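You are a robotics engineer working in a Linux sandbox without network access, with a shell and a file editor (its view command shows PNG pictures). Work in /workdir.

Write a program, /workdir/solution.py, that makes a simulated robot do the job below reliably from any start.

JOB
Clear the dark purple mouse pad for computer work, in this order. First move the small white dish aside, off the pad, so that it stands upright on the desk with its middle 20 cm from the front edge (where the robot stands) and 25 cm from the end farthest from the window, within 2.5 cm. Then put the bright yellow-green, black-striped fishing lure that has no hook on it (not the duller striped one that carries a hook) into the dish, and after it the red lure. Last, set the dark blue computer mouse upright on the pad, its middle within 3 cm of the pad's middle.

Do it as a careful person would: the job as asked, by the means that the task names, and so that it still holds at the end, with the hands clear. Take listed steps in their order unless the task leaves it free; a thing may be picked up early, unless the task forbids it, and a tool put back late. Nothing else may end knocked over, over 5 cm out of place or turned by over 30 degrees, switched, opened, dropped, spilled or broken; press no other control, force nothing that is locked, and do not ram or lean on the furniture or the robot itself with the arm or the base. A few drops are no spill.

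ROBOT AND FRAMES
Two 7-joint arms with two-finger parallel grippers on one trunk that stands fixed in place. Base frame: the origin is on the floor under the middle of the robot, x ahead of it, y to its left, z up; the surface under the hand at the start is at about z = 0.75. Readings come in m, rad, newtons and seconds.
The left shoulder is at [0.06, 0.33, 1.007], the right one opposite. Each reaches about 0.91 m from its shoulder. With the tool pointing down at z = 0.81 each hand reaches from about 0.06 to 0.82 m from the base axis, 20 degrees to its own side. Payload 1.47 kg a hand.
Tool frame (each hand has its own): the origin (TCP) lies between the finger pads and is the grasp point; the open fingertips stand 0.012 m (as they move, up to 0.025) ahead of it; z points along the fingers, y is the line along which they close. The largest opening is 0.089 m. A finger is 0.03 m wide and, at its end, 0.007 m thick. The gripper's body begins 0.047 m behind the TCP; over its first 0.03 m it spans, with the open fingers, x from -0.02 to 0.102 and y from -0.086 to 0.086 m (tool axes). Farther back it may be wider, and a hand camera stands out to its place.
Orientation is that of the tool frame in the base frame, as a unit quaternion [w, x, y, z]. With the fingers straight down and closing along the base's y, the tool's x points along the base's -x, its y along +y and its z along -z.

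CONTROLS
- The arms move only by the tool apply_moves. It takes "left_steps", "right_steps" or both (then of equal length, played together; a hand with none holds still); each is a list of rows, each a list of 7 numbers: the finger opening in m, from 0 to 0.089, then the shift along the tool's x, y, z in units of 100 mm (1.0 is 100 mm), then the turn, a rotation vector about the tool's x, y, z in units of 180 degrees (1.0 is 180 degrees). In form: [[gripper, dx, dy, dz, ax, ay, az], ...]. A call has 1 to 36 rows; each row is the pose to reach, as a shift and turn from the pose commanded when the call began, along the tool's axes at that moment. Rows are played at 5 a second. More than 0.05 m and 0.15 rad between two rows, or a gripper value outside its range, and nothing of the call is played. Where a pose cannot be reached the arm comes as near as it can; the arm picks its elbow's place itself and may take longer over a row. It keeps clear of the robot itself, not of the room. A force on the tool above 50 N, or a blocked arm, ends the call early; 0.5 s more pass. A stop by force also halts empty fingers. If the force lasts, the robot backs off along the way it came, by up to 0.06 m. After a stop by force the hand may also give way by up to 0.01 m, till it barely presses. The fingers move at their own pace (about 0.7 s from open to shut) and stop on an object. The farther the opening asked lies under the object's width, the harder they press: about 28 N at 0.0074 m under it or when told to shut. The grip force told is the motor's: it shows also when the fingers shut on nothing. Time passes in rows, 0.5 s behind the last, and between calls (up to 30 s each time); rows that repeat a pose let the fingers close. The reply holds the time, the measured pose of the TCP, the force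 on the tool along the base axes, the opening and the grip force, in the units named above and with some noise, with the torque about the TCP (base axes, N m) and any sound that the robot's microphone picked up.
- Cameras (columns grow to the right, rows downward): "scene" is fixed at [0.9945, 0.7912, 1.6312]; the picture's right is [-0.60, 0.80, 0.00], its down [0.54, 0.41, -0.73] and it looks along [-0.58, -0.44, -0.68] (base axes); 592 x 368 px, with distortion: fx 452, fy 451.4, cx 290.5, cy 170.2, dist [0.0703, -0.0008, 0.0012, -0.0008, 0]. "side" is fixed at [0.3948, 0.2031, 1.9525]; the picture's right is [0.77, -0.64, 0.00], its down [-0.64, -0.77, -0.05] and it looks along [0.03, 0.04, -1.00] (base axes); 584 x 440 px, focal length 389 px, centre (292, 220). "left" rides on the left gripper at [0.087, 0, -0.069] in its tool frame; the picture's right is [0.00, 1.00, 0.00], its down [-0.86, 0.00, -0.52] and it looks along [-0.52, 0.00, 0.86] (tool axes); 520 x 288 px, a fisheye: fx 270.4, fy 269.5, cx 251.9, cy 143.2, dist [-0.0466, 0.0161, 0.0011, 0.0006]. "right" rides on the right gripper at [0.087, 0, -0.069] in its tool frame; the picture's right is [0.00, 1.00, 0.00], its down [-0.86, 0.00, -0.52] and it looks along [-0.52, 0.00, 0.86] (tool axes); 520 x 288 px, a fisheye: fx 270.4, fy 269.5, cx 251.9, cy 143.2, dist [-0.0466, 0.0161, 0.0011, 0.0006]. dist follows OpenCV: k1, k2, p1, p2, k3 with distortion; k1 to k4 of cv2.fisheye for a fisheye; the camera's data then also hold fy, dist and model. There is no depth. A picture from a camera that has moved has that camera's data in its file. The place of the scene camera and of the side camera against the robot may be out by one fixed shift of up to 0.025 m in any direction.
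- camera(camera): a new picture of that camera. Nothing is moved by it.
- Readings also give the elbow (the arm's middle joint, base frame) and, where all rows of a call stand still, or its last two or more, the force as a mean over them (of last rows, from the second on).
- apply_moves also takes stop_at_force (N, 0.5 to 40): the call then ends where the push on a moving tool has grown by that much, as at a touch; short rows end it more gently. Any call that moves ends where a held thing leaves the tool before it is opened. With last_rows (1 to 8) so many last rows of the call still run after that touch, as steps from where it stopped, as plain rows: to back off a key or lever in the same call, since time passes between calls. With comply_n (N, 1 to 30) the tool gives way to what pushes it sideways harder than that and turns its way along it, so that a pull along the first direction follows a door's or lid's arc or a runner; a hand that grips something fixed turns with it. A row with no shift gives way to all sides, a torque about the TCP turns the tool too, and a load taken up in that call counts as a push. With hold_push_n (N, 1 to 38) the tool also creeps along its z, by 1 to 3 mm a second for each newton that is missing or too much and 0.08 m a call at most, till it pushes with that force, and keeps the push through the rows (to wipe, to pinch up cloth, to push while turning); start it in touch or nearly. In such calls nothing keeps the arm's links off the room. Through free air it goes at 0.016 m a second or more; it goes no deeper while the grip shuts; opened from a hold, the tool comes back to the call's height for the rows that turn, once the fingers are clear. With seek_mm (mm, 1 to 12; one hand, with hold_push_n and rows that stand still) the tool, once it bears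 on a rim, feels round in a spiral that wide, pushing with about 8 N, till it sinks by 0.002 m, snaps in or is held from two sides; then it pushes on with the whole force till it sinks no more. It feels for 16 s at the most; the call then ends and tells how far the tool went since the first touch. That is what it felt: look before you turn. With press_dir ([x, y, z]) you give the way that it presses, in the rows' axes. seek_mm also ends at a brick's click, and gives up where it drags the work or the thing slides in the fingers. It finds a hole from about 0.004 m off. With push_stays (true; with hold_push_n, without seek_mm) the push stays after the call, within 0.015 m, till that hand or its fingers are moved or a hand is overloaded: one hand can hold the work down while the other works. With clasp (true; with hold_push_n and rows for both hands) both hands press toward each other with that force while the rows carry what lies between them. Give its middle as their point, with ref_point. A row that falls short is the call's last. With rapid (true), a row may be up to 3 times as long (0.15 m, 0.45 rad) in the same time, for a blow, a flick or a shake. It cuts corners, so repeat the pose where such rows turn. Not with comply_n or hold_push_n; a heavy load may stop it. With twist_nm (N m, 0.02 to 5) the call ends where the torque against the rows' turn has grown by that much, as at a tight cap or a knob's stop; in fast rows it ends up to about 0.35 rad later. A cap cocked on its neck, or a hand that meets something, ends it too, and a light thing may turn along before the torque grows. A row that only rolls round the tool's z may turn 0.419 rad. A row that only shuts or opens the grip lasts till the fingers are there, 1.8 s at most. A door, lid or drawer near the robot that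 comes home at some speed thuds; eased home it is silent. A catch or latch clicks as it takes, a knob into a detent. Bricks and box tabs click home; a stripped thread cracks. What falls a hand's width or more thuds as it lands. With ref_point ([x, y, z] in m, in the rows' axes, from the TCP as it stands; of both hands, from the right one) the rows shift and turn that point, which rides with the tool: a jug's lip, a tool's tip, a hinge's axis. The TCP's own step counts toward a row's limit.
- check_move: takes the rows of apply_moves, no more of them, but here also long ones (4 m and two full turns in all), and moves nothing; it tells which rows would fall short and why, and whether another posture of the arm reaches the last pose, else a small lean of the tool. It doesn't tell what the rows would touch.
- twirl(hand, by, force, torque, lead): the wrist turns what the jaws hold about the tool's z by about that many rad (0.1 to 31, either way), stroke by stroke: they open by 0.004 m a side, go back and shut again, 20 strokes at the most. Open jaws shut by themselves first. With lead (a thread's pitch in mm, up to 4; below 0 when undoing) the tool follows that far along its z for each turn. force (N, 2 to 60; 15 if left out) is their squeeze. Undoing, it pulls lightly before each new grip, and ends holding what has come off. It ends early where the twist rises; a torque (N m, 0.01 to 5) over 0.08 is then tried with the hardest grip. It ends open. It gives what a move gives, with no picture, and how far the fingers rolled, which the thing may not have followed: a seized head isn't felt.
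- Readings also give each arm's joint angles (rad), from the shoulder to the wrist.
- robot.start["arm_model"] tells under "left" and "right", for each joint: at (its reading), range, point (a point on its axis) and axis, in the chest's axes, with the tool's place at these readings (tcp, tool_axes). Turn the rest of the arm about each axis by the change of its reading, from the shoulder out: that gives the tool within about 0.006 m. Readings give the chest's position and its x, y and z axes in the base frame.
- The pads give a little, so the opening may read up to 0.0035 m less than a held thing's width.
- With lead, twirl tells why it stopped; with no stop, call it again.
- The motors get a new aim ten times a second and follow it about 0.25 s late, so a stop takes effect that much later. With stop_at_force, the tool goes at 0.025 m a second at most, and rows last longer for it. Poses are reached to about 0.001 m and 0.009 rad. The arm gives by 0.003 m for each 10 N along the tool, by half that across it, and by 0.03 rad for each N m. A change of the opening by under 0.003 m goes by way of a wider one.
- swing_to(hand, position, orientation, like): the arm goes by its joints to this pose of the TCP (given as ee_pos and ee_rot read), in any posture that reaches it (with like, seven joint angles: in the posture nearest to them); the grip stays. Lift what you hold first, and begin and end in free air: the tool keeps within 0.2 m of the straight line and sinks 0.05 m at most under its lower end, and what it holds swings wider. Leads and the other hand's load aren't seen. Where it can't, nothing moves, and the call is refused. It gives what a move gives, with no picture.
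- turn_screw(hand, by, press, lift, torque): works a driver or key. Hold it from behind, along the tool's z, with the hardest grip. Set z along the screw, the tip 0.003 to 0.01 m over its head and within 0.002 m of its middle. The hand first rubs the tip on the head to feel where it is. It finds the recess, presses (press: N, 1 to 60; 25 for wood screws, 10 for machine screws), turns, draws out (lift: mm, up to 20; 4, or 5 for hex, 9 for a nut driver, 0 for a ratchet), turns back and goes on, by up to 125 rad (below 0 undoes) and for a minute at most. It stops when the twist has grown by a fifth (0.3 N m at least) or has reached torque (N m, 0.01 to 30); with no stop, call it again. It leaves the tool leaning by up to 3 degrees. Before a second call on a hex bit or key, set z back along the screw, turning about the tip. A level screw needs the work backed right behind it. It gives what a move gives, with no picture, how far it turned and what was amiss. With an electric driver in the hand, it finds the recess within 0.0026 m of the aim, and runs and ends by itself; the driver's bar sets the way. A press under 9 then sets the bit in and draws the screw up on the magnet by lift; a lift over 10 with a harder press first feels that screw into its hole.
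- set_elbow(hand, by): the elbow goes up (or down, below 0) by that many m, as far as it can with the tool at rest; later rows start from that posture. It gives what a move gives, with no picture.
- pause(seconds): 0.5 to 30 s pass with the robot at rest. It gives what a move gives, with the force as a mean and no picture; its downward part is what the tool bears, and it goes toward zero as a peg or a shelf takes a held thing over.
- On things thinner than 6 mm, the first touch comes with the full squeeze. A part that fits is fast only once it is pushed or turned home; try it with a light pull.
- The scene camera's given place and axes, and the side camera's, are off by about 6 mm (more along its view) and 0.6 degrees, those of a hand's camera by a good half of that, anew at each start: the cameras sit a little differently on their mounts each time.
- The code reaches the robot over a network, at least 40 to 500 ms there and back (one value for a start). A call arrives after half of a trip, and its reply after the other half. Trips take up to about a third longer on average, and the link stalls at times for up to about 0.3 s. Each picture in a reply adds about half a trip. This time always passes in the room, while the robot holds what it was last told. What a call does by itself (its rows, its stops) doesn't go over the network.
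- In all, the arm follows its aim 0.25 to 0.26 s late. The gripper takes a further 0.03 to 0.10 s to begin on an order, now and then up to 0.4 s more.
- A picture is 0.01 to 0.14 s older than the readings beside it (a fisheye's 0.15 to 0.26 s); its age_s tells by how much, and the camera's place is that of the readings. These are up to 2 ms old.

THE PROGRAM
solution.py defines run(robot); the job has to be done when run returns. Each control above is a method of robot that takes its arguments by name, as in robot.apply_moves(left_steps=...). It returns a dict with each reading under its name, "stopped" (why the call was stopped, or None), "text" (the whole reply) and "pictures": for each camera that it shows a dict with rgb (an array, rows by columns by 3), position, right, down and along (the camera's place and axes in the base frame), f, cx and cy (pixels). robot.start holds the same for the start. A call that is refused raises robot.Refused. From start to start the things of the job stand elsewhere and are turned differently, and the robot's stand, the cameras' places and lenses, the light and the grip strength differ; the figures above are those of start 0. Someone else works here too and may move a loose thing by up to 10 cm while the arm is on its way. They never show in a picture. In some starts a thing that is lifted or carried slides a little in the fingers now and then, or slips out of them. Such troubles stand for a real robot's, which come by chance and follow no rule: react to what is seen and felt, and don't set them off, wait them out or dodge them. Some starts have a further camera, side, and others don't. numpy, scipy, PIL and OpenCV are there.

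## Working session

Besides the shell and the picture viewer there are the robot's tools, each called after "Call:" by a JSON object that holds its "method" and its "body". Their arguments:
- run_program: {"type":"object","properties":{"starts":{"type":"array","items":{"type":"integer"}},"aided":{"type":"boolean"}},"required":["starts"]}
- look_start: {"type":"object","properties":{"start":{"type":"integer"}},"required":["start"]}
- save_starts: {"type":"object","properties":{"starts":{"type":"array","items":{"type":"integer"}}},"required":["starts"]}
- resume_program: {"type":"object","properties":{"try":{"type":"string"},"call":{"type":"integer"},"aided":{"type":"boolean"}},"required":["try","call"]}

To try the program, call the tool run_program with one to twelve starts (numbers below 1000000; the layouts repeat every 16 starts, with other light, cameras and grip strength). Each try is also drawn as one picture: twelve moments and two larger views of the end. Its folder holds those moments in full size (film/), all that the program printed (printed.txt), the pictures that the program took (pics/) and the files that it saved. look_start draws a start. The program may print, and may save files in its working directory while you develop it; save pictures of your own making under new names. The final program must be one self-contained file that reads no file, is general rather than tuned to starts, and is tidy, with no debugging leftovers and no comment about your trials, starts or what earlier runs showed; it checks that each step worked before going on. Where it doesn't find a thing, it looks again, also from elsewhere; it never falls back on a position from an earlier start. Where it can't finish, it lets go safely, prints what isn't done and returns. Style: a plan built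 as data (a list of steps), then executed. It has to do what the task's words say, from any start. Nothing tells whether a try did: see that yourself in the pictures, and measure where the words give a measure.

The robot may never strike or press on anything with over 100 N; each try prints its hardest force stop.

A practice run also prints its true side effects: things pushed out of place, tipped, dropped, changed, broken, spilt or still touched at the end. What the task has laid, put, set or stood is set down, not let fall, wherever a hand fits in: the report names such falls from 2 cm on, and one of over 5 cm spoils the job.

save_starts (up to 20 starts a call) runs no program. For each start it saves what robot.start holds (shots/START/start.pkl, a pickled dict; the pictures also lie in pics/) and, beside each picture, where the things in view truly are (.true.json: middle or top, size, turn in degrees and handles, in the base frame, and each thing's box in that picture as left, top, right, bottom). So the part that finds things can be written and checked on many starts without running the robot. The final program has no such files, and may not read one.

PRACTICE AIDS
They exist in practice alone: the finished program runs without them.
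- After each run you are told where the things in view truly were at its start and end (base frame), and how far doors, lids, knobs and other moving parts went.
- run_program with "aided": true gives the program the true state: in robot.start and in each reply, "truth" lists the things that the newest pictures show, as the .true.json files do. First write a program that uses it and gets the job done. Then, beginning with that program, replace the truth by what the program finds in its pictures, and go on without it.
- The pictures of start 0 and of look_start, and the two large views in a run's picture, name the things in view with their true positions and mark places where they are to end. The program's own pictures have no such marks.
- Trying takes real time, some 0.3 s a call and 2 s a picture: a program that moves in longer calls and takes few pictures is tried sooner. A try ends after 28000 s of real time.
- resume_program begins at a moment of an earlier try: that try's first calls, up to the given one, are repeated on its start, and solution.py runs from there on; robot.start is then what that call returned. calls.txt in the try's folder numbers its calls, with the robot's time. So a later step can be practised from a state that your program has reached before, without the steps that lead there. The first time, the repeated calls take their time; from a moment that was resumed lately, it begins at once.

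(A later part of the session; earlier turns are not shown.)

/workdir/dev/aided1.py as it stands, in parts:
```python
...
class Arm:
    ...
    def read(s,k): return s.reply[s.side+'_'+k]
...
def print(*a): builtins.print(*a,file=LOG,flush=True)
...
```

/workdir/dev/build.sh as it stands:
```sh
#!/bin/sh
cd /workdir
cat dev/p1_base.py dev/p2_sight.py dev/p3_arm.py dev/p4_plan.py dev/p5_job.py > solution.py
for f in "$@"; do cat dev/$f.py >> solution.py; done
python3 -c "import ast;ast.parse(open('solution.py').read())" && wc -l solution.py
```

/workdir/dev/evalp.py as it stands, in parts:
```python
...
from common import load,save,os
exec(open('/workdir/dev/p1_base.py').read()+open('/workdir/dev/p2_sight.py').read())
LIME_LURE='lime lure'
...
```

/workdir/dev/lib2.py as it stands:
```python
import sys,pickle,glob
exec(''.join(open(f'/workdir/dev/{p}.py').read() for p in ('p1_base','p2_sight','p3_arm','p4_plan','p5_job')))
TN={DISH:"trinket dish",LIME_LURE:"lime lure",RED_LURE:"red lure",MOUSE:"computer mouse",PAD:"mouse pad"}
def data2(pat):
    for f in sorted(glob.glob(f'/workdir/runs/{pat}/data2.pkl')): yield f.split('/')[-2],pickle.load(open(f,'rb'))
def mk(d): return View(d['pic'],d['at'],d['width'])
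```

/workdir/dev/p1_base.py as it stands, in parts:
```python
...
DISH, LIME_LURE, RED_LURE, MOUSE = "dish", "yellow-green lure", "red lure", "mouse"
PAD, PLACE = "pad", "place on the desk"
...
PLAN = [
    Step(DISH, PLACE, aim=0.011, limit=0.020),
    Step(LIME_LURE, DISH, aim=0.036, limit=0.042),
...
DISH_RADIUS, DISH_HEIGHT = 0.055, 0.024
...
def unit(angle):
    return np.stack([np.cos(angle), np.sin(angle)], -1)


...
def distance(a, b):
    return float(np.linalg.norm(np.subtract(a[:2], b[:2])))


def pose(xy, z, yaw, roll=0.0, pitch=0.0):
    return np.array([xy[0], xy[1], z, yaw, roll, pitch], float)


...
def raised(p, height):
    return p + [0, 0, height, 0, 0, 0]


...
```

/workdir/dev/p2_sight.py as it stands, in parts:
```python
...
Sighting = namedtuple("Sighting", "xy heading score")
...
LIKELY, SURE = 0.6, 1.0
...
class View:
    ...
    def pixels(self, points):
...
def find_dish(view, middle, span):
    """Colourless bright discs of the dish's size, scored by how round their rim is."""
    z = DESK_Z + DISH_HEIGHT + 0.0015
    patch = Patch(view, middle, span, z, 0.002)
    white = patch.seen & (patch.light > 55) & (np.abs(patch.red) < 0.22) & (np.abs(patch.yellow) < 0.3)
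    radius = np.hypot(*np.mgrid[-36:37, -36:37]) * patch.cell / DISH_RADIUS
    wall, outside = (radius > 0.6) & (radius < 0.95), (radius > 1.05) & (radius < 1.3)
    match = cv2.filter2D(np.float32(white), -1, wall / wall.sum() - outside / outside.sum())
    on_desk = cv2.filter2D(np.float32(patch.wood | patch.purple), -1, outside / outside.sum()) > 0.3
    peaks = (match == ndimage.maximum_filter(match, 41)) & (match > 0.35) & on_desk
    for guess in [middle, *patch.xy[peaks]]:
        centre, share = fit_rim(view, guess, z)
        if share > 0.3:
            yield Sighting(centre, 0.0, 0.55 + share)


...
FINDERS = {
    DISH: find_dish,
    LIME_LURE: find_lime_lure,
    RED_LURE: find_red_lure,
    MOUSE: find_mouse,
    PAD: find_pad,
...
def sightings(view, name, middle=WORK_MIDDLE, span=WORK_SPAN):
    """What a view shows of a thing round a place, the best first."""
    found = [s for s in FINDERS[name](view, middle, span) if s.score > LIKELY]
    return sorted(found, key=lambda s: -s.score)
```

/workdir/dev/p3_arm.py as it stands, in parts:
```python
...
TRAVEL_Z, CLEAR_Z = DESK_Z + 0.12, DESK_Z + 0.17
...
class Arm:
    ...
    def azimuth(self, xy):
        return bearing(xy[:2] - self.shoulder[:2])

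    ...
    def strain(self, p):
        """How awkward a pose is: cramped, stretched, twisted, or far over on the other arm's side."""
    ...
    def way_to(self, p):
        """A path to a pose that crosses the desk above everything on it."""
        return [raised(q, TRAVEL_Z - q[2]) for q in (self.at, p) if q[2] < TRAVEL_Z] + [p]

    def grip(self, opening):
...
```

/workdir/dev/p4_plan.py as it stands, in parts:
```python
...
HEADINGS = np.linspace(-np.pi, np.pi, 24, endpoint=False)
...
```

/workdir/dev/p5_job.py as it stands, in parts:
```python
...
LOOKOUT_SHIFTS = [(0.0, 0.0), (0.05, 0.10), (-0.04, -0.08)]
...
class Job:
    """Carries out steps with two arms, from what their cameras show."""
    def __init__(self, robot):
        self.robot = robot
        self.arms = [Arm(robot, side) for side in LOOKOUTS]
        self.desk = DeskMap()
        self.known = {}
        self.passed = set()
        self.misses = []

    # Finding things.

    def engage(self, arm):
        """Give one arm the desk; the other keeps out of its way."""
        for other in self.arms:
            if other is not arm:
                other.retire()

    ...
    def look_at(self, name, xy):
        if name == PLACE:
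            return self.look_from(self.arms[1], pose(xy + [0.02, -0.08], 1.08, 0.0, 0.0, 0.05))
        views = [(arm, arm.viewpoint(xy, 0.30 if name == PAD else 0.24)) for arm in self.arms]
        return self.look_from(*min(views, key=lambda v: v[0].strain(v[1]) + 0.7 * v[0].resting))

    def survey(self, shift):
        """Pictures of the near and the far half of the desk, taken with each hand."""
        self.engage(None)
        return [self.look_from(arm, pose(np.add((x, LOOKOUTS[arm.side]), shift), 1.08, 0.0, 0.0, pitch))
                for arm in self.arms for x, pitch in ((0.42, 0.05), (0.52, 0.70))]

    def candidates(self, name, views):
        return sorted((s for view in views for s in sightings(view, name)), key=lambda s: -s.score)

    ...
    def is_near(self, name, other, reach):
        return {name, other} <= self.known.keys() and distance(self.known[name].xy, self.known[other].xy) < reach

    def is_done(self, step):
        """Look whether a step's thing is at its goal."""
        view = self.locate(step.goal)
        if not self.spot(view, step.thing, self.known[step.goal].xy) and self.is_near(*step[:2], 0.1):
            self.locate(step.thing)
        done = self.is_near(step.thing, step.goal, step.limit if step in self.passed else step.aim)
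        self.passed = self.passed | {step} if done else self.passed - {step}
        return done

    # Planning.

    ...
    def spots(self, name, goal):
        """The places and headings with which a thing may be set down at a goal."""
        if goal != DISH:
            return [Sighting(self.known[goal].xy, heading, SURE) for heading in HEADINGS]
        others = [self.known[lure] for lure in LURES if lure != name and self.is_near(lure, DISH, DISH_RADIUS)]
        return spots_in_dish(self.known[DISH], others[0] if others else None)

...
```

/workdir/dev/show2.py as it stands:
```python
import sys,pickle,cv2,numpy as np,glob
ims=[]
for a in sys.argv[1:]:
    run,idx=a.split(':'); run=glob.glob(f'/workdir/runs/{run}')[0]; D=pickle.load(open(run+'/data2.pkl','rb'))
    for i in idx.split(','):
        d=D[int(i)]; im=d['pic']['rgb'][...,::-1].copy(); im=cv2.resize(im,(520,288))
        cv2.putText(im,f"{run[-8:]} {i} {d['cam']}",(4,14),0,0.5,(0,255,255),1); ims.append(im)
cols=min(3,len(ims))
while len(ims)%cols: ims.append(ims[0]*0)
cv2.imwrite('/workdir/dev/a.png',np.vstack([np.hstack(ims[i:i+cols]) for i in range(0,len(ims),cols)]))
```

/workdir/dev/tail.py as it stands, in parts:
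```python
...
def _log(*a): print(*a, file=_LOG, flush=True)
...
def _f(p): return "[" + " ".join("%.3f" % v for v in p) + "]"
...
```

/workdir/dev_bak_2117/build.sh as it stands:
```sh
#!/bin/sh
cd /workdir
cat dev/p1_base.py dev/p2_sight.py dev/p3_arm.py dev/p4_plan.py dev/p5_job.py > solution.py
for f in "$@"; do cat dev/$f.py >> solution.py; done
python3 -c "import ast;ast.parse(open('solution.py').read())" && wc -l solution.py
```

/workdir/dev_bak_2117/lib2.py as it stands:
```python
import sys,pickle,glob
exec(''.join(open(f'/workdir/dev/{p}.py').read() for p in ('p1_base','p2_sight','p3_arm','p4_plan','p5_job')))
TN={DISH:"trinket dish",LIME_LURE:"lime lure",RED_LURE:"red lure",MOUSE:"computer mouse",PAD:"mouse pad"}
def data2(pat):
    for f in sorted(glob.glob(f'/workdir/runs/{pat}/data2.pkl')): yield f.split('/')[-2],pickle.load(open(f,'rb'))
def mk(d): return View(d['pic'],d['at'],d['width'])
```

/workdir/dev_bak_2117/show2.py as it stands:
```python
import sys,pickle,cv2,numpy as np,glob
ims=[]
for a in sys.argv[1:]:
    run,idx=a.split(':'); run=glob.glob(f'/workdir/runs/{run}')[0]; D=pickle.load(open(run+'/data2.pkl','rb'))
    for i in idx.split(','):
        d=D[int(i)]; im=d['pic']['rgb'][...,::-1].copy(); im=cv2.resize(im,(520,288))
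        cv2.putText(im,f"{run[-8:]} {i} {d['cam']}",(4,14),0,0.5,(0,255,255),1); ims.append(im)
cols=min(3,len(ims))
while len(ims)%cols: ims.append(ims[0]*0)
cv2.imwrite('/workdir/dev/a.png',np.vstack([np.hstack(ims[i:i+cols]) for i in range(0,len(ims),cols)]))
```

Call:
{"method": "run_program", "body": {"starts": [48,52,60], "aided": true}}

```text
start 48: the program ran to its end; ended at 73 s after 41 calls; force stops 0; side effects: none; picture: runs/018_start48/film.png
truly, at the start (base frame, m): trinket dish middle [0.71, 0.155, 0.765], turned -90.0 degrees; desk front top [0.335, 0.32, 0.75], turned -90.0 degrees; lime lure middle [0.236, 0.257, 0.756], turned 89.0 degrees; red lure middle [0.664, -0.153, 0.756], turned 10.0 degrees; computer mouse middle [0.402, 0.227, 0.769], turned 29.0 degrees; mouse pad middle [0.71, 0.155, 0.751], turned -91.0 degrees; scroll wheel middle [0.39, 0.249, 0.771], turned to 0.0 degrees (shut 0.0, open 360.0); scale hook middle [0.531, 0.317, 0.757], turned to -0.1 degrees (shut -100.0, open 100.0); battery lid middle [0.6, 0.315, 0.778], turned to -0.0 degrees (shut 0.0, open 120.0); scale unit button middle [0.648, 0.297, 0.78], slid to -0.0 (shut 0.0, open 0.002); scale zero button middle [0.648, 0.315, 0.78], slid to -0.0 (shut 0.0, open 0.002); scale power button middle [0.649, 0.332, 0.78], slid to -0.0 (shut 0.0, open 0.002); pliers middle [0.743, -0.202, 0.758], turned -82.0 degrees; fish scale middle [0.655, 0.315, 0.764], turned -91.0 degrees; tackle box catch middle [0.802, -0.19, 0.779], turned to -0.0 degrees (shut 0.0, open 30.0)
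truly, at the end (base frame, m): trinket dish middle [0.71, 0.155, 0.765], turned -90.0 degrees; desk front top [0.335, 0.32, 0.75], turned -90.0 degrees; lime lure middle [0.236, 0.257, 0.756], turned 89.0 degrees; red lure middle [0.664, -0.153, 0.756], turned 10.0 degrees; computer mouse middle [0.402, 0.227, 0.769], turned 29.0 degrees; mouse pad middle [0.71, 0.155, 0.751], turned -91.0 degrees
truly, parts that move: scroll wheel turns from 0 (shut) to 360 (open) degrees: 0 at the start, 0 to 0 on the way, 0 at the end; scale hook turns from -100 (shut) to 100 (open) degrees: -0.1 at the start, -0.1 to -0.1 on the way, -0.1 at the end; battery lid turns from 0 (shut) to 120 (open) degrees: -0 at the start, -0 to -0 on the way, -0 at the end; scale unit button slides from 0 (shut) to 2 (open) mm: -0 at the start, -0 to -0 on the way, -0 at the end; scale zero button slides from 0 (shut) to 2 (open) mm: -0 at the start, -0 to -0 on the way, -0 at the end; scale power button slides from 0 (shut) to 2 (open) mm: -0 at the start, -0 to -0 on the way, -0 at the end; tackle box catch turns from 0 (shut) to 30 (open) degrees: -0 at the start, -0 to -0 on the way, -0 at the end; link pack lid turns from 0 (shut) to 170 (open) degrees: -0 at the start, -0 to -0 on the way, -0 at the end
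Giving up: stopped in row 24 (right hand): the arm was blocked (forearm on the robot's body); the commanded pose is now the measured one.
dish -> place on the desk: NOT DONE
yellow-green lure -> dish: NOT DONE
red lure -> dish: NOT DONE
mouse -> pad: NOT DONE

start 52: the program ran to its end; ended at 196 s after 122 calls; force stops 0; side effects: none; picture: runs/018_start52/film.png
truly, at the start (base frame, m): trinket dish middle [0.71, 0.055, 0.765], turned -90.0 degrees; desk front top [0.335, 0.22, 0.75], turned -90.0 degrees; lime lure middle [0.24, 0.044, 0.756], turned 11.0 degrees; red lure middle [0.533, -0.211, 0.756], turned 131.0 degrees; computer mouse middle [0.453, 0.083, 0.769], turned -57.0 degrees; mouse pad middle [0.71, 0.055, 0.751], turned -91.0 degrees; scale hook middle [0.531, 0.217, 0.757], turned to -0.1 degrees (shut -100.0, open 100.0); battery lid middle [0.6, 0.215, 0.778], turned to -0.0 degrees (shut 0.0, open 120.0); scale unit button middle [0.648, 0.197, 0.78], slid to -0.0 (shut 0.0, open 0.002); scale zero button middle [0.648, 0.215, 0.78], slid to -0.0 (shut 0.0, open 0.002); scale power button middle [0.649, 0.232, 0.78], slid to -0.0 (shut 0.0, open 0.002); fish scale middle [0.655, 0.215, 0.764], turned -91.0 degrees; pliers middle [0.743, -0.302, 0.758], turned -82.0 degrees; small link pack middle [0.667, 0.365, 0.754], turned -77.0 degrees; treble hook middle [0.601, 0.446, 0.757], turned 170.0 degrees; link pack lid middle [0.703, 0.371, 0.76], turned to -0.0 degrees (shut 0.0, open 170.0)
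truly, at the end (base frame, m): trinket dish middle [0.71, 0.055, 0.765], turned -90.0 degrees; desk front top [0.335, 0.22, 0.75], turned -90.0 degrees; lime lure middle [0.24, 0.044, 0.756], turned 11.0 degrees; red lure middle [0.533, -0.211, 0.756], turned 131.0 degrees; computer mouse middle [0.453, 0.083, 0.769], turned -57.0 degrees; mouse pad middle [0.71, 0.055, 0.751], turned -91.0 degrees
truly, parts that move: scale hook turns from -100 (shut) to 100 (open) degrees: -0.1 at the start, -0.1 to -0.1 on the way, -0.1 at the end; battery lid turns from 0 (shut) to 120 (open) degrees: -0 at the start, -0 to -0 on the way, -0 at the end; scale unit button slides from 0 (shut) to 2 (open) mm: -0 at the start, -0 to -0 on the way, -0 at the end; scale zero button slides from 0 (shut) to 2 (open) mm: -0 at the start, -0 to -0 on the way, -0 at the end; scale power button slides from 0 (shut) to 2 (open) mm: -0 at the start, -0 to -0 on the way, -0 at the end; link pack lid turns from 0 (shut) to 170 (open) degrees: -0 at the start, -0 to -0 on the way, -0 at the end; scroll wheel turns from 0 (shut) to 360 (open) degrees: 0 at the start, 0 to 0 on the way, 0 at the end; lamp shade turns from -35 (shut) to 50 (open) degrees: -0 at the start, -0 to -0 on the way, -0 at the end
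dish -> place on the desk: NOT DONE
yellow-green lure -> dish: NOT DONE
red lure -> dish: NOT DONE
mouse -> pad: NOT DONE

start 60: the program ran to its end; ended at 235 s after 122 calls; force stops 0; side effects: none; picture: runs/018_start60/film.png
truly, at the start (base frame, m): trinket dish middle [0.759, 0.106, 0.765], turned -90.0 degrees; desk front top [0.385, 0.27, 0.75], turned -90.0 degrees; lime lure middle [0.355, 0.246, 0.756], turned 18.0 degrees; red lure middle [0.641, -0.08, 0.756], turned -22.0 degrees; computer mouse middle [0.359, 0.108, 0.769], turned 130.0 degrees; mouse pad middle [0.759, 0.106, 0.751], turned -90.0 degrees; scale hook middle [0.581, 0.267, 0.757], turned to -0.1 degrees (shut -100.0, open 100.0); battery lid middle [0.65, 0.266, 0.778], turned to -0.0 degrees (shut 0.0, open 120.0); scroll wheel middle [0.341, 0.092, 0.771], turned to 0.0 degrees (shut 0.0, open 360.0); scale zero button middle [0.698, 0.265, 0.78], slid to -0.0 (shut 0.0, open 0.002); scale unit button middle [0.698, 0.248, 0.78], slid to -0.0 (shut 0.0, open 0.002); scale power button middle [0.699, 0.283, 0.78], slid to -0.0 (shut 0.0, open 0.002); fish scale middle [0.705, 0.265, 0.764], turned -91.0 degrees; treble hook middle [0.658, 0.446, 0.757], turned 175.0 degrees; treble hook middle [0.65, 0.496, 0.757], turned 170.0 degrees; small link pack middle [0.717, 0.416, 0.754], turned -77.0 degrees
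truly, at the end (base frame, m): trinket dish middle [0.759, 0.106, 0.765], turned -90.0 degrees; desk front top [0.385, 0.27, 0.75], turned -90.0 degrees; lime lure middle [0.355, 0.246, 0.756], turned 18.0 degrees; red lure middle [0.641, -0.08, 0.756], turned -22.0 degrees; computer mouse middle [0.359, 0.108, 0.769], turned 130.0 degrees; mouse pad middle [0.759, 0.106, 0.751], turned -90.0 degrees
truly, parts that move: scale hook turns from -100 (shut) to 100 (open) degrees: -0.1 at the start, -0.1 to -0.1 on the way, -0.1 at the end; battery lid turns from 0 (shut) to 120 (open) degrees: -0 at the start, -0 to -0 on the way, -0 at the end; scroll wheel turns from 0 (shut) to 360 (open) degrees: 0 at the start, 0 to 0 on the way, 0 at the end; scale zero button slides from 0 (shut) to 2 (open) mm: -0 at the start, -0 to -0 on the way, -0 at the end; scale unit button slides from 0 (shut) to 2 (open) mm: -0 at the start, -0 to -0 on the way, -0 at the end; scale power button slides from 0 (shut) to 2 (open) mm: -0 at the start, -0 to -0 on the way, -0 at the end; link pack lid turns from 0 (shut) to 170 (open) degrees: -0 at the start, -0 to -0 on the way, -0 at the end; lamp shade turns from -35 (shut) to 50 (open) degrees: -0 at the start, -0 to -0 on the way, -0 at the end
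dish -> place on the desk: NOT DONE
yellow-green lure -> dish: NOT DONE
red lure -> dish: NOT DONE
mouse -> pad: NOT DONE
```

```bash
cd /workdir && for s in 48 52 60; do echo == $s; cut -c1-170 runs/018_start$s/log.txt | grep -v '^  File\|^    '; done; python3 - <<'E'
exec(open('/workdir/dev/lib2.py').read())
for n,D in data2('018*'):
    for i,d in enumerate(D):
        v=mk(d); o=[]
        for name in (LIME_LURE,RED_LURE,MOUSE,DISH):
            c=np.array(D[-1]['known'][TN[name]]['centre'][:2])
            for s in sightings(v,name):
                if distance(s.xy,c)>0.04 and s.score>0.7: o.append(f'{name} {np.round(s.xy,2)} {s.score:.2f}')
        if 4<=i<10:
            ray=d['pic']['along']; mid=(d['pic']['position']+np.array(ray)*(0.75-d['pic']['position'][2])/ray[2])[:2]
            for name in (LIME_LURE,RED_LURE,MOUSE,DISH):
                c=np.array(D[-1]['known'][TN[name]]['centre'][:2])
                for s in sightings(v,name,mid,0.19):
                    if distance(s.xy,c)>0.04: o.append(f'CLOSE {name} {np.round(s.xy,2)} {s.score:.2f}')
        if o: print(n,i,d['cam'],np.round(d['at'],2),o)
E
python3 dev/show2.py '018_start52:4,5,6,7,8,9'
```

```text
== 48
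   STOP call 39 stopped in row 24 (right hand): the arm was blocked (forearm on the robot's body); the commanded pose is now the measured one
   SHORT [0.232 0.233 0.920 1.247 -0.002 0.375] [0.231 0.233 0.897 1.247 -0.005 0.376]
calls 41 clock 73.1 cpu 3
== 52
  spot yellow-green lure [0.238 0.046] h -171 sc 1.39 err 3
RELOCATED yellow-green lure 40
  spot red lure [0.534 -0.217] h -49 sc 1.29 err 6
RELOCATED red lure 56
  spot mouse [0.454 0.085] h -147 sc 1.33 err 2
RELOCATED mouse 72
  spot dish none pic 25 [0.710 0.055]
  spot dish [0.708 0.056] h 0 sc 1.55 err 2
RELOCATED dish 90
  spot pad [0.709 0.055] h 90 sc 1.32 err 1
RELOCATED pad 106
  spot place on the desk [0.412 -0.145] h -0 sc 1.28 err 13
RELOCATED place on the desk 121
calls 122 clock 196.3 cpu 6
== 60
  spot yellow-green lure [0.353 0.251] h -162 sc 1.57 err 6
RELOCATED yellow-green lure 40
  spot red lure [0.640 -0.074] h 160 sc 1.30 err 6
RELOCATED red lure 56
  spot mouse [0.361 0.112] h 45 sc 1.34 err 4
RELOCATED mouse 72
  spot dish none pic 25 [0.759 0.106]
  spot dish [0.760 0.110] h 0 sc 1.55 err 4
RELOCATED dish 90
  spot pad [0.760 0.109] h 90 sc 1.28 err 3
RELOCATED pad 106
  spot place on the desk [0.453 -0.095] h 0 sc 1.28 err 6
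RELOCATED place on the desk 121
calls 122 clock 234.7 cpu 6
018_start48 3 right [ 0.52 -0.18  1.08  0.01  0.    0.7 ] ['red lure [0.86 0.15] 1.08', 'red lure [0.87 0.1 ] 0.82']
018_start48 4 left [ 0.71  0.59  0.89  0.38 -0.    0.4 ] ['CLOSE yellow-green lure [0.72 0.62] 0.71']
018_start48 5 left [ 0.63  0.51  0.89  0.31 -0.    0.4 ] ['yellow-green lure [0.72 0.62] 0.71', 'dish [0.67 0.49] 0.93', 'dish [0.69 0.31] 0.87', 'CLOSE yellow-green lure [0.72 0.61] 0.72', 'CLOSE dish [0.65 0.52] 0.90', 'CLOSE dish [0.67 0.49] 0.88']
018_start48 6 left [ 0.83  0.15  0.88 -0.23 -0.    0.59] ['CLOSE dish [0.87 0.14] 0.86']
018_start48 7 left [ 0.7  -0.14  0.88 -0.64 -0.    0.6 ] ['red lure [0.86 0.1 ] 0.86', 'CLOSE dish [ 0.74 -0.18] 0.86']
018_start52 1 left [ 0.52  0.28  1.08 -0.   -0.    0.7 ] ['dish [ 0.8  -0.33] 0.86']
018_start52 4 left [0.71 0.49 0.89 0.24 0.   0.4 ] ['CLOSE yellow-green lure [0.72 0.52] 0.72', 'CLOSE dish [0.74 0.5 ] 0.86']
018_start52 5 left [ 0.63  0.41  0.89  0.14 -0.    0.4 ] ['CLOSE yellow-green lure [0.72 0.52] 0.73']
018_start52 6 left [ 0.81  0.06  0.88 -0.35 -0.    0.7 ] ['dish [0.92 0.05] 0.88', 'CLOSE dish [1.04 0.16] 0.95', 'CLOSE dish [0.86 0.04] 0.87']
018_start52 8 left [ 0.77 -0.11  0.88 -0.55 -0.    0.8 ] ['CLOSE dish [ 0.83 -0.14] 0.98']
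018_start52 9 left [ 0.82  0.26  0.89 -0.1  -0.    0.5 ] ['CLOSE dish [0.92 0.06] 0.88']
018_start52 11 left [ 0.57  0.38  1.08  0.   -0.    0.7 ] ['dish [0.92 0.07] 0.86']
018_start52 16 left [ 0.57  0.38  1.08  0.   -0.    0.7 ] ['dish [0.92 0.07] 0.86']
018_start52 21 left [0.57 0.38 1.08 0.   0.   0.7 ] ['yellow-green lure [0.72 0.52] 0.73']
018_start52 27 left [0.57 0.38 1.08 0.   0.   0.7 ] ['dish [0.92 0.07] 0.87']
018_start52 37 left [ 0.57  0.38  1.08 -0.    0.    0.7 ] ['yellow-green lure [0.72 0.52] 0.71']
018_start60 3 right [ 0.52 -0.18  1.08 -0.    0.    0.7 ] ['dish [0.67 0.3 ] 0.91']
018_start60 4 left [ 0.76  0.55  0.89  0.3  -0.    0.4 ] ['CLOSE yellow-green lure [0.77 0.57] 0.67']
018_start60 5 left [ 0.68  0.47  0.89  0.22 -0.    0.4 ] ['CLOSE yellow-green lure [0.77 0.57] 0.67']
018_start60 6 left [ 0.85  0.11  0.88 -0.26 -0.    0.8 ] ['CLOSE dish [1.09 0.21] 0.86']
018_start60 7 left [ 0.72 -0.16  0.88 -0.64  0.    0.9 ] ['red lure [0.9  0.04] 1.14', 'CLOSE dish [ 0.92 -0.19] 0.87']
018_start60 9 left [ 0.86  0.32  0.88 -0.02  0.    0.6 ] ['CLOSE dish [0.96 0.12] 0.94', 'CLOSE dish [0.96 0.12] 0.90']
018_start60 13 right [ 0.57 -0.08  1.08 -0.   -0.    0.7 ] ['dish [0.68 0.3 ] 0.87']
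018_start60 34 right [ 0.57 -0.08  1.08  0.   -0.    0.7 ] ['dish [0.68 0.3 ] 0.90']
```

View /workdir/dev/a.png

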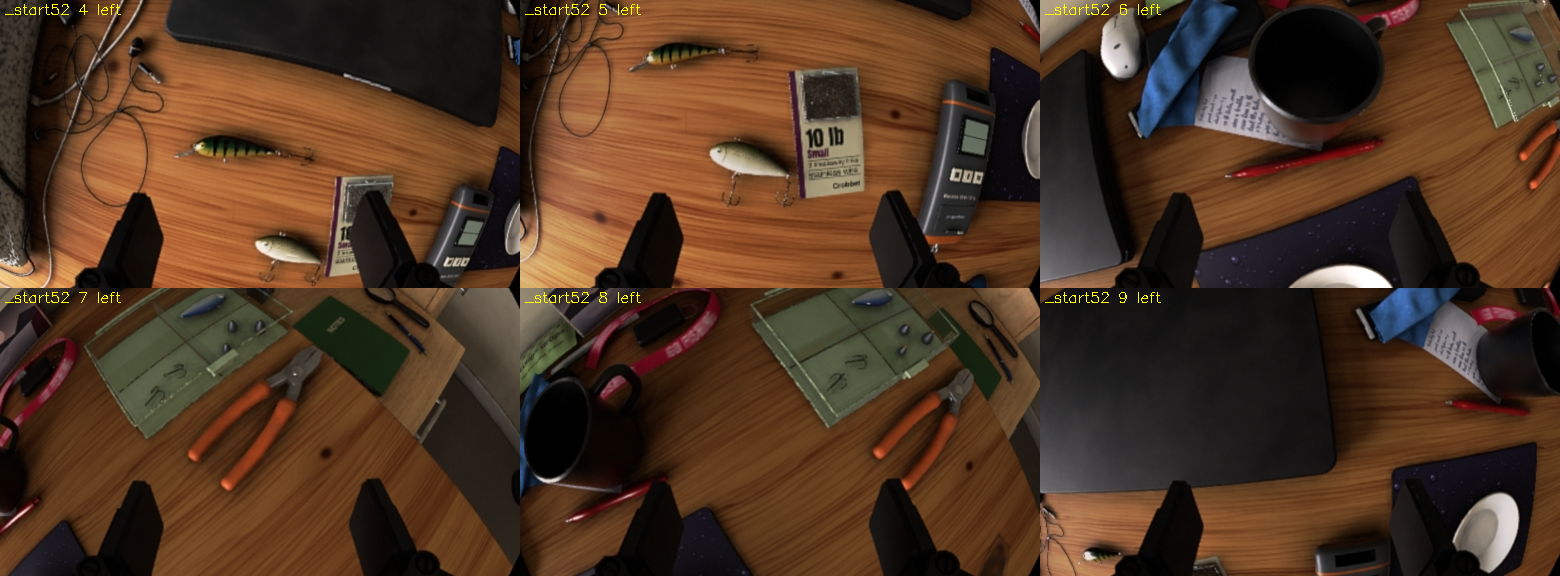

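```bash
cd /workdir && cat > dev/evalplace.py <<'E'
exec(open('/workdir/dev/lib2.py').read())
for pat in sys.argv[1:]:
  for n,D in data2(pat):
    df=[d['known'].get('desk front') for d in D if 'desk front' in d['known']][0]
    g=np.array(df['top'][:2])+[0.065,-0.37]; E=[];F=[]
    for i,d in enumerate(D):
        if any(a[0]==PLACE for a in d['asked']):
            s=sightings(mk(d),PLACE)
            if s: E.append(np.r_[(s[0].xy-g)*1000,np.degrees(s[0].heading)])
            t=np.array(d['known']['trinket dish']['centre'][:2])
            s=sightings(mk(d),DISH,g,0.19)
            if s and distance(t,g)<0.05: F.append((s[0].xy-t)*1000)
    if E: print(n,'place err',np.mean(E,0).round(1),'sd',np.std(E,0).round(1),'dish err',np.mean(F,0).round(1) if F else None)
E
python3 dev/evalplace.py '011*' '012*' '015*' '016*' '018*'; python3 dev/show2.py '018_start52:2,41' '018_start60:41'
```

```text
011_start23 place err [3.8 3.5 0.5] sd [0.2 0.7 0.1] dish err [-0.4 -1.4]
012_start24 place err [6.3 4.  0.3] sd [0.4 0.  0. ] dish err [7.8 4.3]
012_start25 place err [2. 4. 0.] sd [0. 0. 0.] dish err [2.5 4.7]
012_start26 place err [4.  0.1 0.3] sd [0.3 0.2 0. ] dish err [3.8 1.8]
012_start27 place err [-6.6  1.3  0.3] sd [0.4 0.5 0.1] dish err [-2.9  4.8]
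012_start28 place err [ 6.7  1.9 -0. ] sd [0.5 0.2 0.1] dish err [4.  0.4]
012_start29 place err [ 4.9 -4.  -0.2] sd [0.4 0.  0.1] dish err [ 5.9 -0.7]
012_start30 place err [5.2 6.  0.3] sd [0.1 0.  0. ] dish err [4.2 4.6]
012_start31 place err [-3.   0.   0.4] sd [0.3 0.  0. ] dish err [-1.6  1.1]
015_start27 place err [-6.6  1.5  0.3] sd [0.6 0.7 0. ] dish err [-3.  5.]
015_start32 place err [ 5.6 -2.   0.3] sd [0.1 0.  0. ] dish err [ 3.  -3.7]
015_start34 place err [-2.   2.2  0. ] sd [0.  0.3 0. ] dish err [-1.   3.3]
015_start39 place err [-3.3 -4.3 -0.1] sd [0.7 0.4 0.1] dish err [-0.3 -0.7]
015_start42 place err [-1.2 -6.  -0.2] sd [0.2 0.1 0.1] dish err [ 2.6 -0.6]
015_start45 place err [ 3.8  0.6 -0.1] sd [0.3 0.8 0.1] dish err [ 0.4 -2. ]
016_start43 place err [-1.4  6.   0.1] sd [0.6 0.1 0.1] dish err [-1.6  5. ]
016_start46 place err [ 7.4 -3.9  0. ] sd [0.3 0.2 0.1] dish err [ 7.  -1.9]
016_start61 place err [1.9 2.  0. ] sd [0.1 0.  0.1] dish err [2.2 1.7]
018_start52 place err [12.   5.2 -0.4] sd [0. 0. 0.] dish err None
018_start60 place err [3.1 5.5 0.3] sd [0. 0. 0.] dish err NoneTraceback (most recent call last):
  File "/workdir/dev/show2.py", line 6, in <module>
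    d=D[int(i)]; im=d['pic']['rgb'][...,::-1].copy(); im=cv2.resize(im,(520,288))
      ~^^^^^^^^
IndexError: list index out of range
```

View /workdir/dev/a.png

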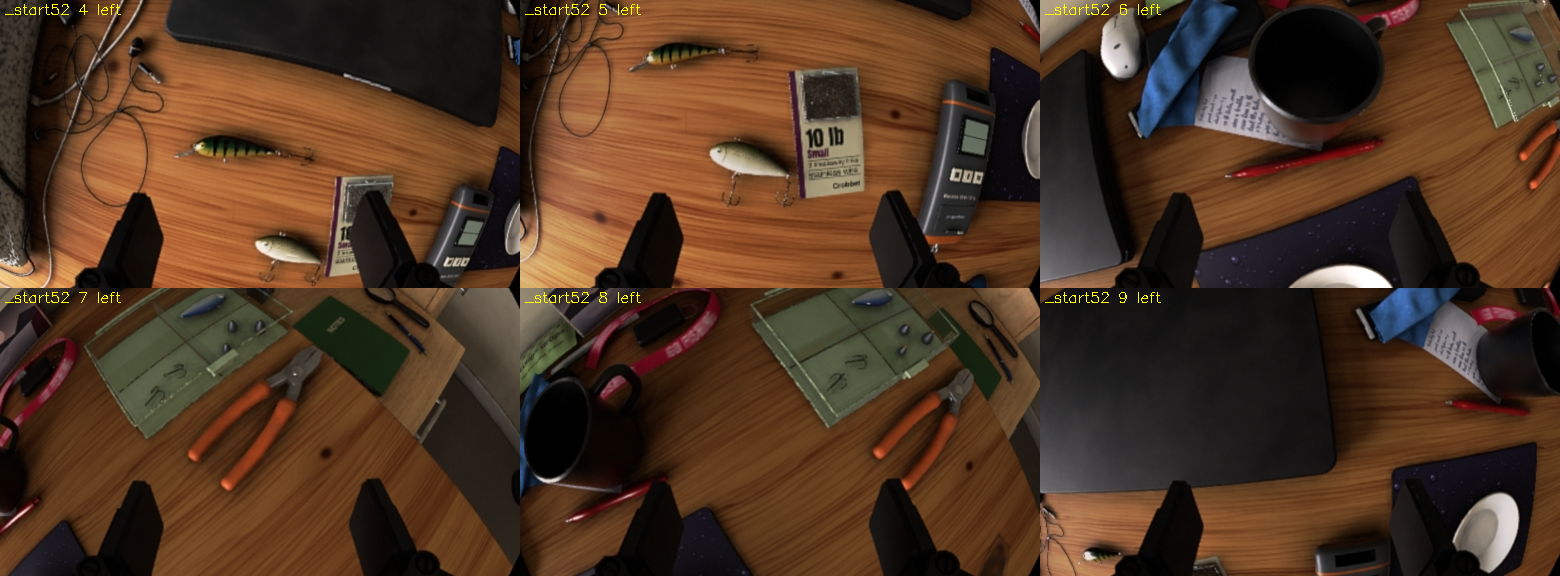

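```bash
cd /workdir && cat > dev/evaldish.py <<'E'
exec(open('/workdir/dev/lib2.py').read())
good=[];bad=[];miss=0
for pat in sys.argv[1:]:
  for n,D in data2(pat):
    for i,d in enumerate(D):
        v=mk(d); t=d['known'].get('trinket dish')
        if not t: continue
        t=np.array(t['centre'][:2])
        if d['width']>0.02 or any(a[0]==DISH for a in d['asked']):
            uv=v.pixels(np.r_[t,0.775]); H,W=v.clear.shape
            if 60<uv[0]<W-60 and 40<uv[1]<H-60:
                s=[s for s in sightings(v,DISH,t,0.19) if distance(s.xy,t)<0.022]
                good.append((s[0].score if s else 0,n,i,round(d['width'],3)))
        ray=d['pic']['along']; mid=(d['pic']['position']+np.array(ray)*(0.75-d['pic']['position'][2])/ray[2])[:2]
        if n[:3]=='018' or i%4==0: bad+=[(round(s.score,2),n,i) for s in sightings(v,DISH,mid,0.19) if distance(s.xy,t)>0.04]
print(len(good),[(round(g[0],2),)+g[1:] for g in sorted(good)[:14]]); print(len(bad),sorted(bad)[::-1][:6])
E
python3 dev/evaldish.py '012*' '015*' '018*'; python3 - <<'E'
def sub(path, old, new):
    s=open(path).read()
    assert s.count(old)==1, (path, old[:60], s.count(old))
    open(path,'w').write(s.replace(old,new))
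sub('/workdir/dev/p2_sight.py','''        if share > 0.3:
            yield Sighting(centre, 0.0, 0.55 + share)
''','''        disc = patch.seen & (np.linalg.norm(patch.xy - centre, axis=-1) < DISH_RADIUS)
        if share > 0.3 and white[disc].sum() > 0.4 * disc.sum():
            yield Sighting(centre, 0.0, 0.55 + share)
''')
p='/workdir/dev/p3_arm.py'
sub(p,'''        """A path to a pose that crosses the desk above everything on it."""
        return [raised(q, TRAVEL_Z - q[2]) for q in (self.at, p) if q[2] < TRAVEL_Z] + [p]
''','''        """A path to a pose that swings round the shoulder, above everything on the desk."""
        ends = [(distance(q, self.shoulder), self.azimuth(q), max(q[2], TRAVEL_Z), *q[3:]) for q in (self.at, p)]
        arc = np.linspace(*ends, 2 + int(abs(ends[1][1] - ends[0][1]) / 0.35))
        path = [pose(self.shoulder[:2] + radius * unit(angle), *rest) for radius, angle, *rest in arc]
        return path[int(self.at[2] >= TRAVEL_Z):] + [p] * int(p[2] < TRAVEL_Z)
''')
p='/workdir/dev/p5_job.py'
sub(p,'''        self.misses = []
''','''        self.misses = []
        self.drift = {}
''')
sub(p,'''        self.passed = self.passed | {step} if done else self.passed - {step}
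''','''        self.passed = self.passed | {step} if done else self.passed - {step}
        if not done and self.is_near(step.thing, step.goal, 0.03):
            self.drift[step.goal] = self.known[step.thing].xy - self.known[step.goal].xy
''')
sub(p,'''        """Look whether a step's thing is at its goal."""''','''        """Look whether a step's thing is at its goal; a near miss is noted, to aim against it."""''')
sub(p,'''            return [Sighting(self.known[goal].xy, heading, SURE) for heading in HEADINGS]
''','''            xy = self.known[goal].xy - 0.5 * self.drift.get(goal, 0)
            return [Sighting(xy, heading, SURE) for heading in HEADINGS]
''')
sub('/workdir/dev/p1_base.py','aim=0.011, limit=0.020','aim=0.011, limit=0.018')
E
python3 dev/evaldish.py '012*' '015*' '018*'
```

```text
311 [(np.float64(0.97), '015_start27', 6, 0.025), (np.float64(0.98), '012_start27', 6, 0.026), (np.float64(1.02), '012_start29', 10, 0.026), (np.float64(1.04), '015_start39', 16, 0.05), (np.float64(1.15), '012_start27', 70, 0.03), (np.float64(1.15), '015_start27', 17, 0.031), (np.float64(1.15), '015_start42', 17, 0.031), (np.float64(1.16), '012_start25', 18, 0.031), (np.float64(1.16), '012_start26', 18, 0.031), (np.float64(1.16), '012_start29', 13, 0.026), (np.float64(1.16), '012_start31', 18, 0.031), (np.float64(1.16), '015_start32', 17, 0.028), (np.float64(1.16), '015_start39', 17, 0.031), (np.float64(1.18), '012_start30', 12, 0.023)]
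23 [(np.float64(0.98), '018_start52', 8), (np.float64(0.95), '018_start52', 6), (np.float64(0.94), '018_start60', 9), (np.float64(0.9), '018_start60', 9), (np.float64(0.9), '018_start48', 5), (np.float64(0.9), '012_start29', 40)]
311 [(0, '015_start27', 17, 0.031), (0, '015_start32', 17, 0.028), (np.float64(0.97), '015_start27', 6, 0.025), (np.float64(0.98), '012_start27', 6, 0.026), (np.float64(1.02), '012_start29', 10, 0.026), (np.float64(1.04), '015_start39', 16, 0.05), (np.float64(1.15), '012_start27', 70, 0.03), (np.float64(1.15), '015_start42', 17, 0.031), (np.float64(1.16), '012_start25', 18, 0.031), (np.float64(1.16), '012_start26', 18, 0.031), (np.float64(1.16), '012_start29', 13, 0.026), (np.float64(1.16), '012_start31', 18, 0.031), (np.float64(1.16), '015_start39', 17, 0.031), (np.float64(1.18), '012_start30', 12, 0.023)]
12 [(np.float64(0.95), '018_start52', 6), (np.float64(0.94), '018_start60', 9), (np.float64(0.9), '018_start60', 9), (np.float64(0.88), '018_start60', 32), (np.float64(0.88), '018_start52', 9), (np.float64(0.88), '018_start48', 5)]
```

```bash
cd /workdir && python3 - <<'E'
def sub(path, old, new):
    s=open(path).read()
    assert s.count(old)==1, (path, old[:60], s.count(old))
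    open(path,'w').write(s.replace(old,new))
sub('/workdir/dev/p2_sight.py','''        if share > 0.3 and white[disc].sum() > 0.4 * disc.sum():
            yield Sighting(centre, 0.0, 0.55 + share)
''','''        if share > 0.3:
            yield Sighting(centre, 0.0, 0.25 + share + 0.3 * (white[disc].sum() > 0.4 * disc.sum()))
''')
sub('/workdir/dev/p3_arm.py','''        path = [pose(self.shoulder[:2] + radius * unit(angle), *rest) for radius, angle, *rest in arc]
        return path[int(self.at[2] >= TRAVEL_Z):] + [p] * int(p[2] < TRAVEL_Z)
''','''        return [pose(self.shoulder[:2] + radius * unit(angle), *rest) for radius, angle, *rest in arc] + [p]
''')
E
cat > dev/f_lookalike.py <<'E'

def _execute(self, steps):
    views = self.survey(LOOKOUT_SHIFTS[0])
    for name in FINDERS:
        for seen in self.candidates(name, views)[:1]: self.known[name] = seen
    rng = np.random.default_rng(int(self.known[MOUSE].xy[0] * 1e4))
    for k in range(26):
        xy = rng.uniform([0.21, -0.36], [0.72, 0.52]) if k % 2 else rng.uniform([0.21, -0.36], [0.30, 0.52])
        if k % 3 == 0: self.engage(None)
        try: self.look_at(LIME_LURE, xy)
        except Setback as e: _log("setback", e)
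        arm = [a for a in self.arms if not a.resting][0]
        _log(arm.side, _f(xy), _f(arm.at), "strain %.1f" % arm.strain(arm.at), np.round(arm.reply[arm.side + "_joint angles"], 1), np.round(arm.reply[arm.side + "_elbow"], 2))
Job.execute = _execute
E
dev/build.sh tail f_lookalike
```

```text
1012 solution.py
```

Call:
{"method": "run_program", "body": {"starts": [48,49], "aided": true}}

```text
start 48: the program ran to its end; ended at 168 s after 82 calls; force stops 0; side effects: none; picture: runs/019_start48/film.png
truly, at the start (base frame, m): trinket dish middle [0.71, 0.155, 0.765], turned -90.0 degrees; desk front top [0.335, 0.32, 0.75], turned -90.0 degrees; lime lure middle [0.236, 0.257, 0.756], turned 89.0 degrees; red lure middle [0.664, -0.153, 0.756], turned 10.0 degrees; computer mouse middle [0.402, 0.227, 0.769], turned 29.0 degrees; mouse pad middle [0.71, 0.155, 0.751], turned -91.0 degrees; scroll wheel middle [0.39, 0.249, 0.771], turned to 0.0 degrees (shut 0.0, open 360.0); scale hook middle [0.531, 0.317, 0.757], turned to -0.1 degrees (shut -100.0, open 100.0); battery lid middle [0.6, 0.315, 0.778], turned to -0.0 degrees (shut 0.0, open 120.0); scale unit button middle [0.648, 0.297, 0.78], slid to -0.0 (shut 0.0, open 0.002); scale zero button middle [0.648, 0.315, 0.78], slid to -0.0 (shut 0.0, open 0.002); scale power button middle [0.649, 0.332, 0.78], slid to -0.0 (shut 0.0, open 0.002); pliers middle [0.743, -0.202, 0.758], turned -82.0 degrees; fish scale middle [0.655, 0.315, 0.764], turned -91.0 degrees; tackle box catch middle [0.802, -0.19, 0.779], turned to -0.0 degrees (shut 0.0, open 30.0)
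truly, at the end (base frame, m): trinket dish middle [0.71, 0.155, 0.765], turned -90.0 degrees; desk front top [0.335, 0.32, 0.75], turned -90.0 degrees; lime lure middle [0.236, 0.257, 0.756], turned 89.0 degrees; red lure middle [0.664, -0.153, 0.756], turned 10.0 degrees; computer mouse middle [0.402, 0.227, 0.769], turned 29.0 degrees; mouse pad middle [0.71, 0.155, 0.751], turned -91.0 degrees
truly, parts that move: scroll wheel turns from 0 (shut) to 360 (open) degrees: 0 at the start, 0 to 0 on the way, 0 at the end; scale hook turns from -100 (shut) to 100 (open) degrees: -0.1 at the start, -0.1 to -0.1 on the way, -0.1 at the end; battery lid turns from 0 (shut) to 120 (open) degrees: -0 at the start, -0 to -0 on the way, -0 at the end; scale unit button slides from 0 (shut) to 2 (open) mm: -0 at the start, -0 to -0 on the way, -0 at the end; scale zero button slides from 0 (shut) to 2 (open) mm: -0 at the start, -0 to -0 on the way, -0 at the end; scale power button slides from 0 (shut) to 2 (open) mm: -0 at the start, -0 to -0 on the way, -0 at the end; tackle box catch turns from 0 (shut) to 30 (open) degrees: -0 at the start, -0 to -0 on the way, -0 at the end; link pack lid turns from 0 (shut) to 170 (open) degrees: -0 at the start, -0 to -0 on the way, -0 at the end
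dish -> place on the desk: NOT DONE
yellow-green lure -> dish: NOT DONE
red lure -> dish: NOT DONE
mouse -> pad: NOT DONE

start 49: the program ran to its end; ended at 172 s after 83 calls; force stops 0; side effects: none; picture: runs/019_start49/film.png
truly, at the start (base frame, m): trinket dish middle [0.71, 0.055, 0.765], turned -90.0 degrees; desk front top [0.335, 0.22, 0.75], turned -90.0 degrees; lime lure middle [0.436, 0.326, 0.756], turned -79.0 degrees; red lure middle [0.596, -0.331, 0.756], turned 32.0 degrees; computer mouse middle [0.32, 0.076, 0.769], turned 122.0 degrees; mouse pad middle [0.71, 0.055, 0.751], turned -91.0 degrees; scale hook middle [0.531, 0.217, 0.757], turned to -0.1 degrees (shut -100.0, open 100.0); battery lid middle [0.6, 0.215, 0.778], turned to -0.0 degrees (shut 0.0, open 120.0); scroll wheel middle [0.299, 0.063, 0.771], turned to 0.0 degrees (shut 0.0, open 360.0); scale unit button middle [0.648, 0.197, 0.78], slid to -0.0 (shut 0.0, open 0.002); scale zero button middle [0.648, 0.215, 0.78], slid to -0.0 (shut 0.0, open 0.002); scale power button middle [0.649, 0.232, 0.78], slid to -0.0 (shut 0.0, open 0.002); fish scale middle [0.655, 0.215, 0.764], turned -91.0 degrees; small link pack middle [0.667, 0.365, 0.754], turned -77.0 degrees; shad lure middle [0.634, 0.431, 0.757], turned -99.0 degrees; link pack lid middle [0.703, 0.371, 0.76], turned to -0.0 degrees (shut 0.0, open 170.0)
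truly, at the end (base frame, m): trinket dish middle [0.71, 0.055, 0.765], turned -90.0 degrees; desk front top [0.335, 0.22, 0.75], turned -90.0 degrees; lime lure middle [0.436, 0.326, 0.756], turned -79.0 degrees; red lure middle [0.596, -0.331, 0.756], turned 32.0 degrees; computer mouse middle [0.32, 0.076, 0.769], turned 122.0 degrees; mouse pad middle [0.71, 0.055, 0.751], turned -91.0 degrees
truly, parts that move: scale hook turns from -100 (shut) to 100 (open) degrees: -0.1 at the start, -0.1 to -0.1 on the way, -0.1 at the end; battery lid turns from 0 (shut) to 120 (open) degrees: -0 at the start, -0 to -0 on the way, -0 at the end; scroll wheel turns from 0 (shut) to 360 (open) degrees: 0 at the start, 0 to 0 on the way, 0 at the end; scale unit button slides from 0 (shut) to 2 (open) mm: -0 at the start, -0 to -0 on the way, -0 at the end; scale zero button slides from 0 (shut) to 2 (open) mm: -0 at the start, -0 to -0 on the way, -0 at the end; scale power button slides from 0 (shut) to 2 (open) mm: -0 at the start, -0 to -0 on the way, -0 at the end; link pack lid turns from 0 (shut) to 170 (open) degrees: -0 at the start, -0 to -0 on the way, -0 at the end; tackle box catch turns from 0 (shut) to 30 (open) degrees: -0 at the start, -0 to -0 on the way, -0 at the end
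dish -> place on the desk: NOT DONE
yellow-green lure -> dish: NOT DONE
red lure -> dish: NOT DONE
mouse -> pad: NOT DONE
```

```bash
cd /workdir && cat runs/019_start4[89]/log.txt | python3 -c "
import sys,re,numpy as np
n=0
for l in sys.stdin:
    m=re.findall(r'\[(.*?)\]',l)
    if len(m)==4:
        n+=1; j=np.array(m[2].split(),float); e=np.array(m[3].split(),float)
        if abs(j[2])>0.7 or e[2]<1.15 or float(re.search(r'strain (\S+)',l).group(1))>0.5: print(l.strip()[:190])
    else: print(l.strip()[:190])
print(n)"
```

```text
left [0.293 -0.052] [0.283 -0.036 0.893 -1.023 0.000 0.400] strain 0.0 [ 0.3 -0.3  0.8  2.6  0.6  0.4 -0.4] [-0.    0.31  1.3 ]
SHORT [0.212 -0.309 0.884 -1.337 0.000 0.600] [0.234 -0.294 0.888 -1.293 0.003 0.587]
left [0.212 -0.147] [0.206 -0.129 0.893 -1.262 0.000 0.400] strain 0.0 [ 0.2 -0.1  1.1  2.5  0.3  0.3 -0.2] [0.04 0.29 1.3 ]
left [0.362 -0.102] [0.352 -0.087 0.893 -0.961 0.000 0.400] strain 0.0 [ 0.1  0.   0.9  2.4 -0.1  0.3  0.1] [0.1  0.29 1.3 ]
calls 82 clock 168.4 cpu 6
right [0.219 0.142] [0.213 0.125 0.893 1.246 0.000 0.400] strain 0.0 [ 0.2 -0.1  1.1  2.5  0.3  0.3 -0.2] [ 0.04 -0.29  1.3 ]
left [0.211 -0.152] [0.206 -0.135 0.893 -1.267 0.000 0.400] strain 0.0 [ 0.1 -0.1  1.2  2.5  0.2  0.3 -0.2] [0.05 0.28 1.3 ]
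left [0.228 -0.029] [0.220 -0.012 0.893 -1.133 0.000 0.400] strain 0.0 [ 0.5 -0.5  0.8  2.8  0.8  0.5 -0.6] [-0.06  0.35  1.28]
left [0.504 0.012] [0.489 0.023 0.893 -0.622 0.000 0.400] strain 0.0 [-0.2  0.1  0.8  2.3 -0.2  0.3  0.2] [0.14 0.31 1.29]
left [0.253 0.009] [0.251 0.011 0.898 -1.030 0.000 0.300] strain 0.0 [ 0.3 -0.5  0.8  2.7  0.6  0.6 -0.5] [-0.07  0.33  1.28]
left [0.258 -0.058] [0.249 -0.041 0.893 -1.099 0.000 0.400] strain 0.0 [ 0.3 -0.4  0.8  2.7  0.7  0.4 -0.5] [-0.03  0.32  1.29]
left [0.420 -0.209] [0.410 -0.194 0.893 -0.982 0.000 0.400] strain 0.0 [ 0.3  0.5  0.8  1.9 -0.6  0.5  0.4] [0.22 0.25 1.25]
left [0.229 -0.073] [0.222 -0.056 0.893 -1.175 0.000 0.400] strain 0.0 [ 0.4 -0.4  0.9  2.7  0.7  0.4 -0.5] [-0.03  0.32  1.29]
right [0.235 0.093] [0.228 0.076 0.893 1.178 0.000 0.400] strain 0.0 [ 0.3 -0.3  0.9  2.6  0.6  0.4 -0.4] [-0.01 -0.31  1.3 ]
left [0.713 -0.199] [0.677 -0.170 0.884 -0.681 0.000 0.600] strain 0.0 [ 0.4  0.9  0.4  1.2 -0.6  0.5  0.3] [0.29 0.21 1.14]
SHORT [0.205 0.291 0.888 1.342 0.000 0.500] [0.246 0.264 0.895 1.263 0.004 0.481]
SHORT [0.246 0.264 0.920 1.263 0.004 0.481] [0.246 0.264 0.895 1.263 0.004 0.481]
calls 83 clock 172.2 cpu 3
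52
```

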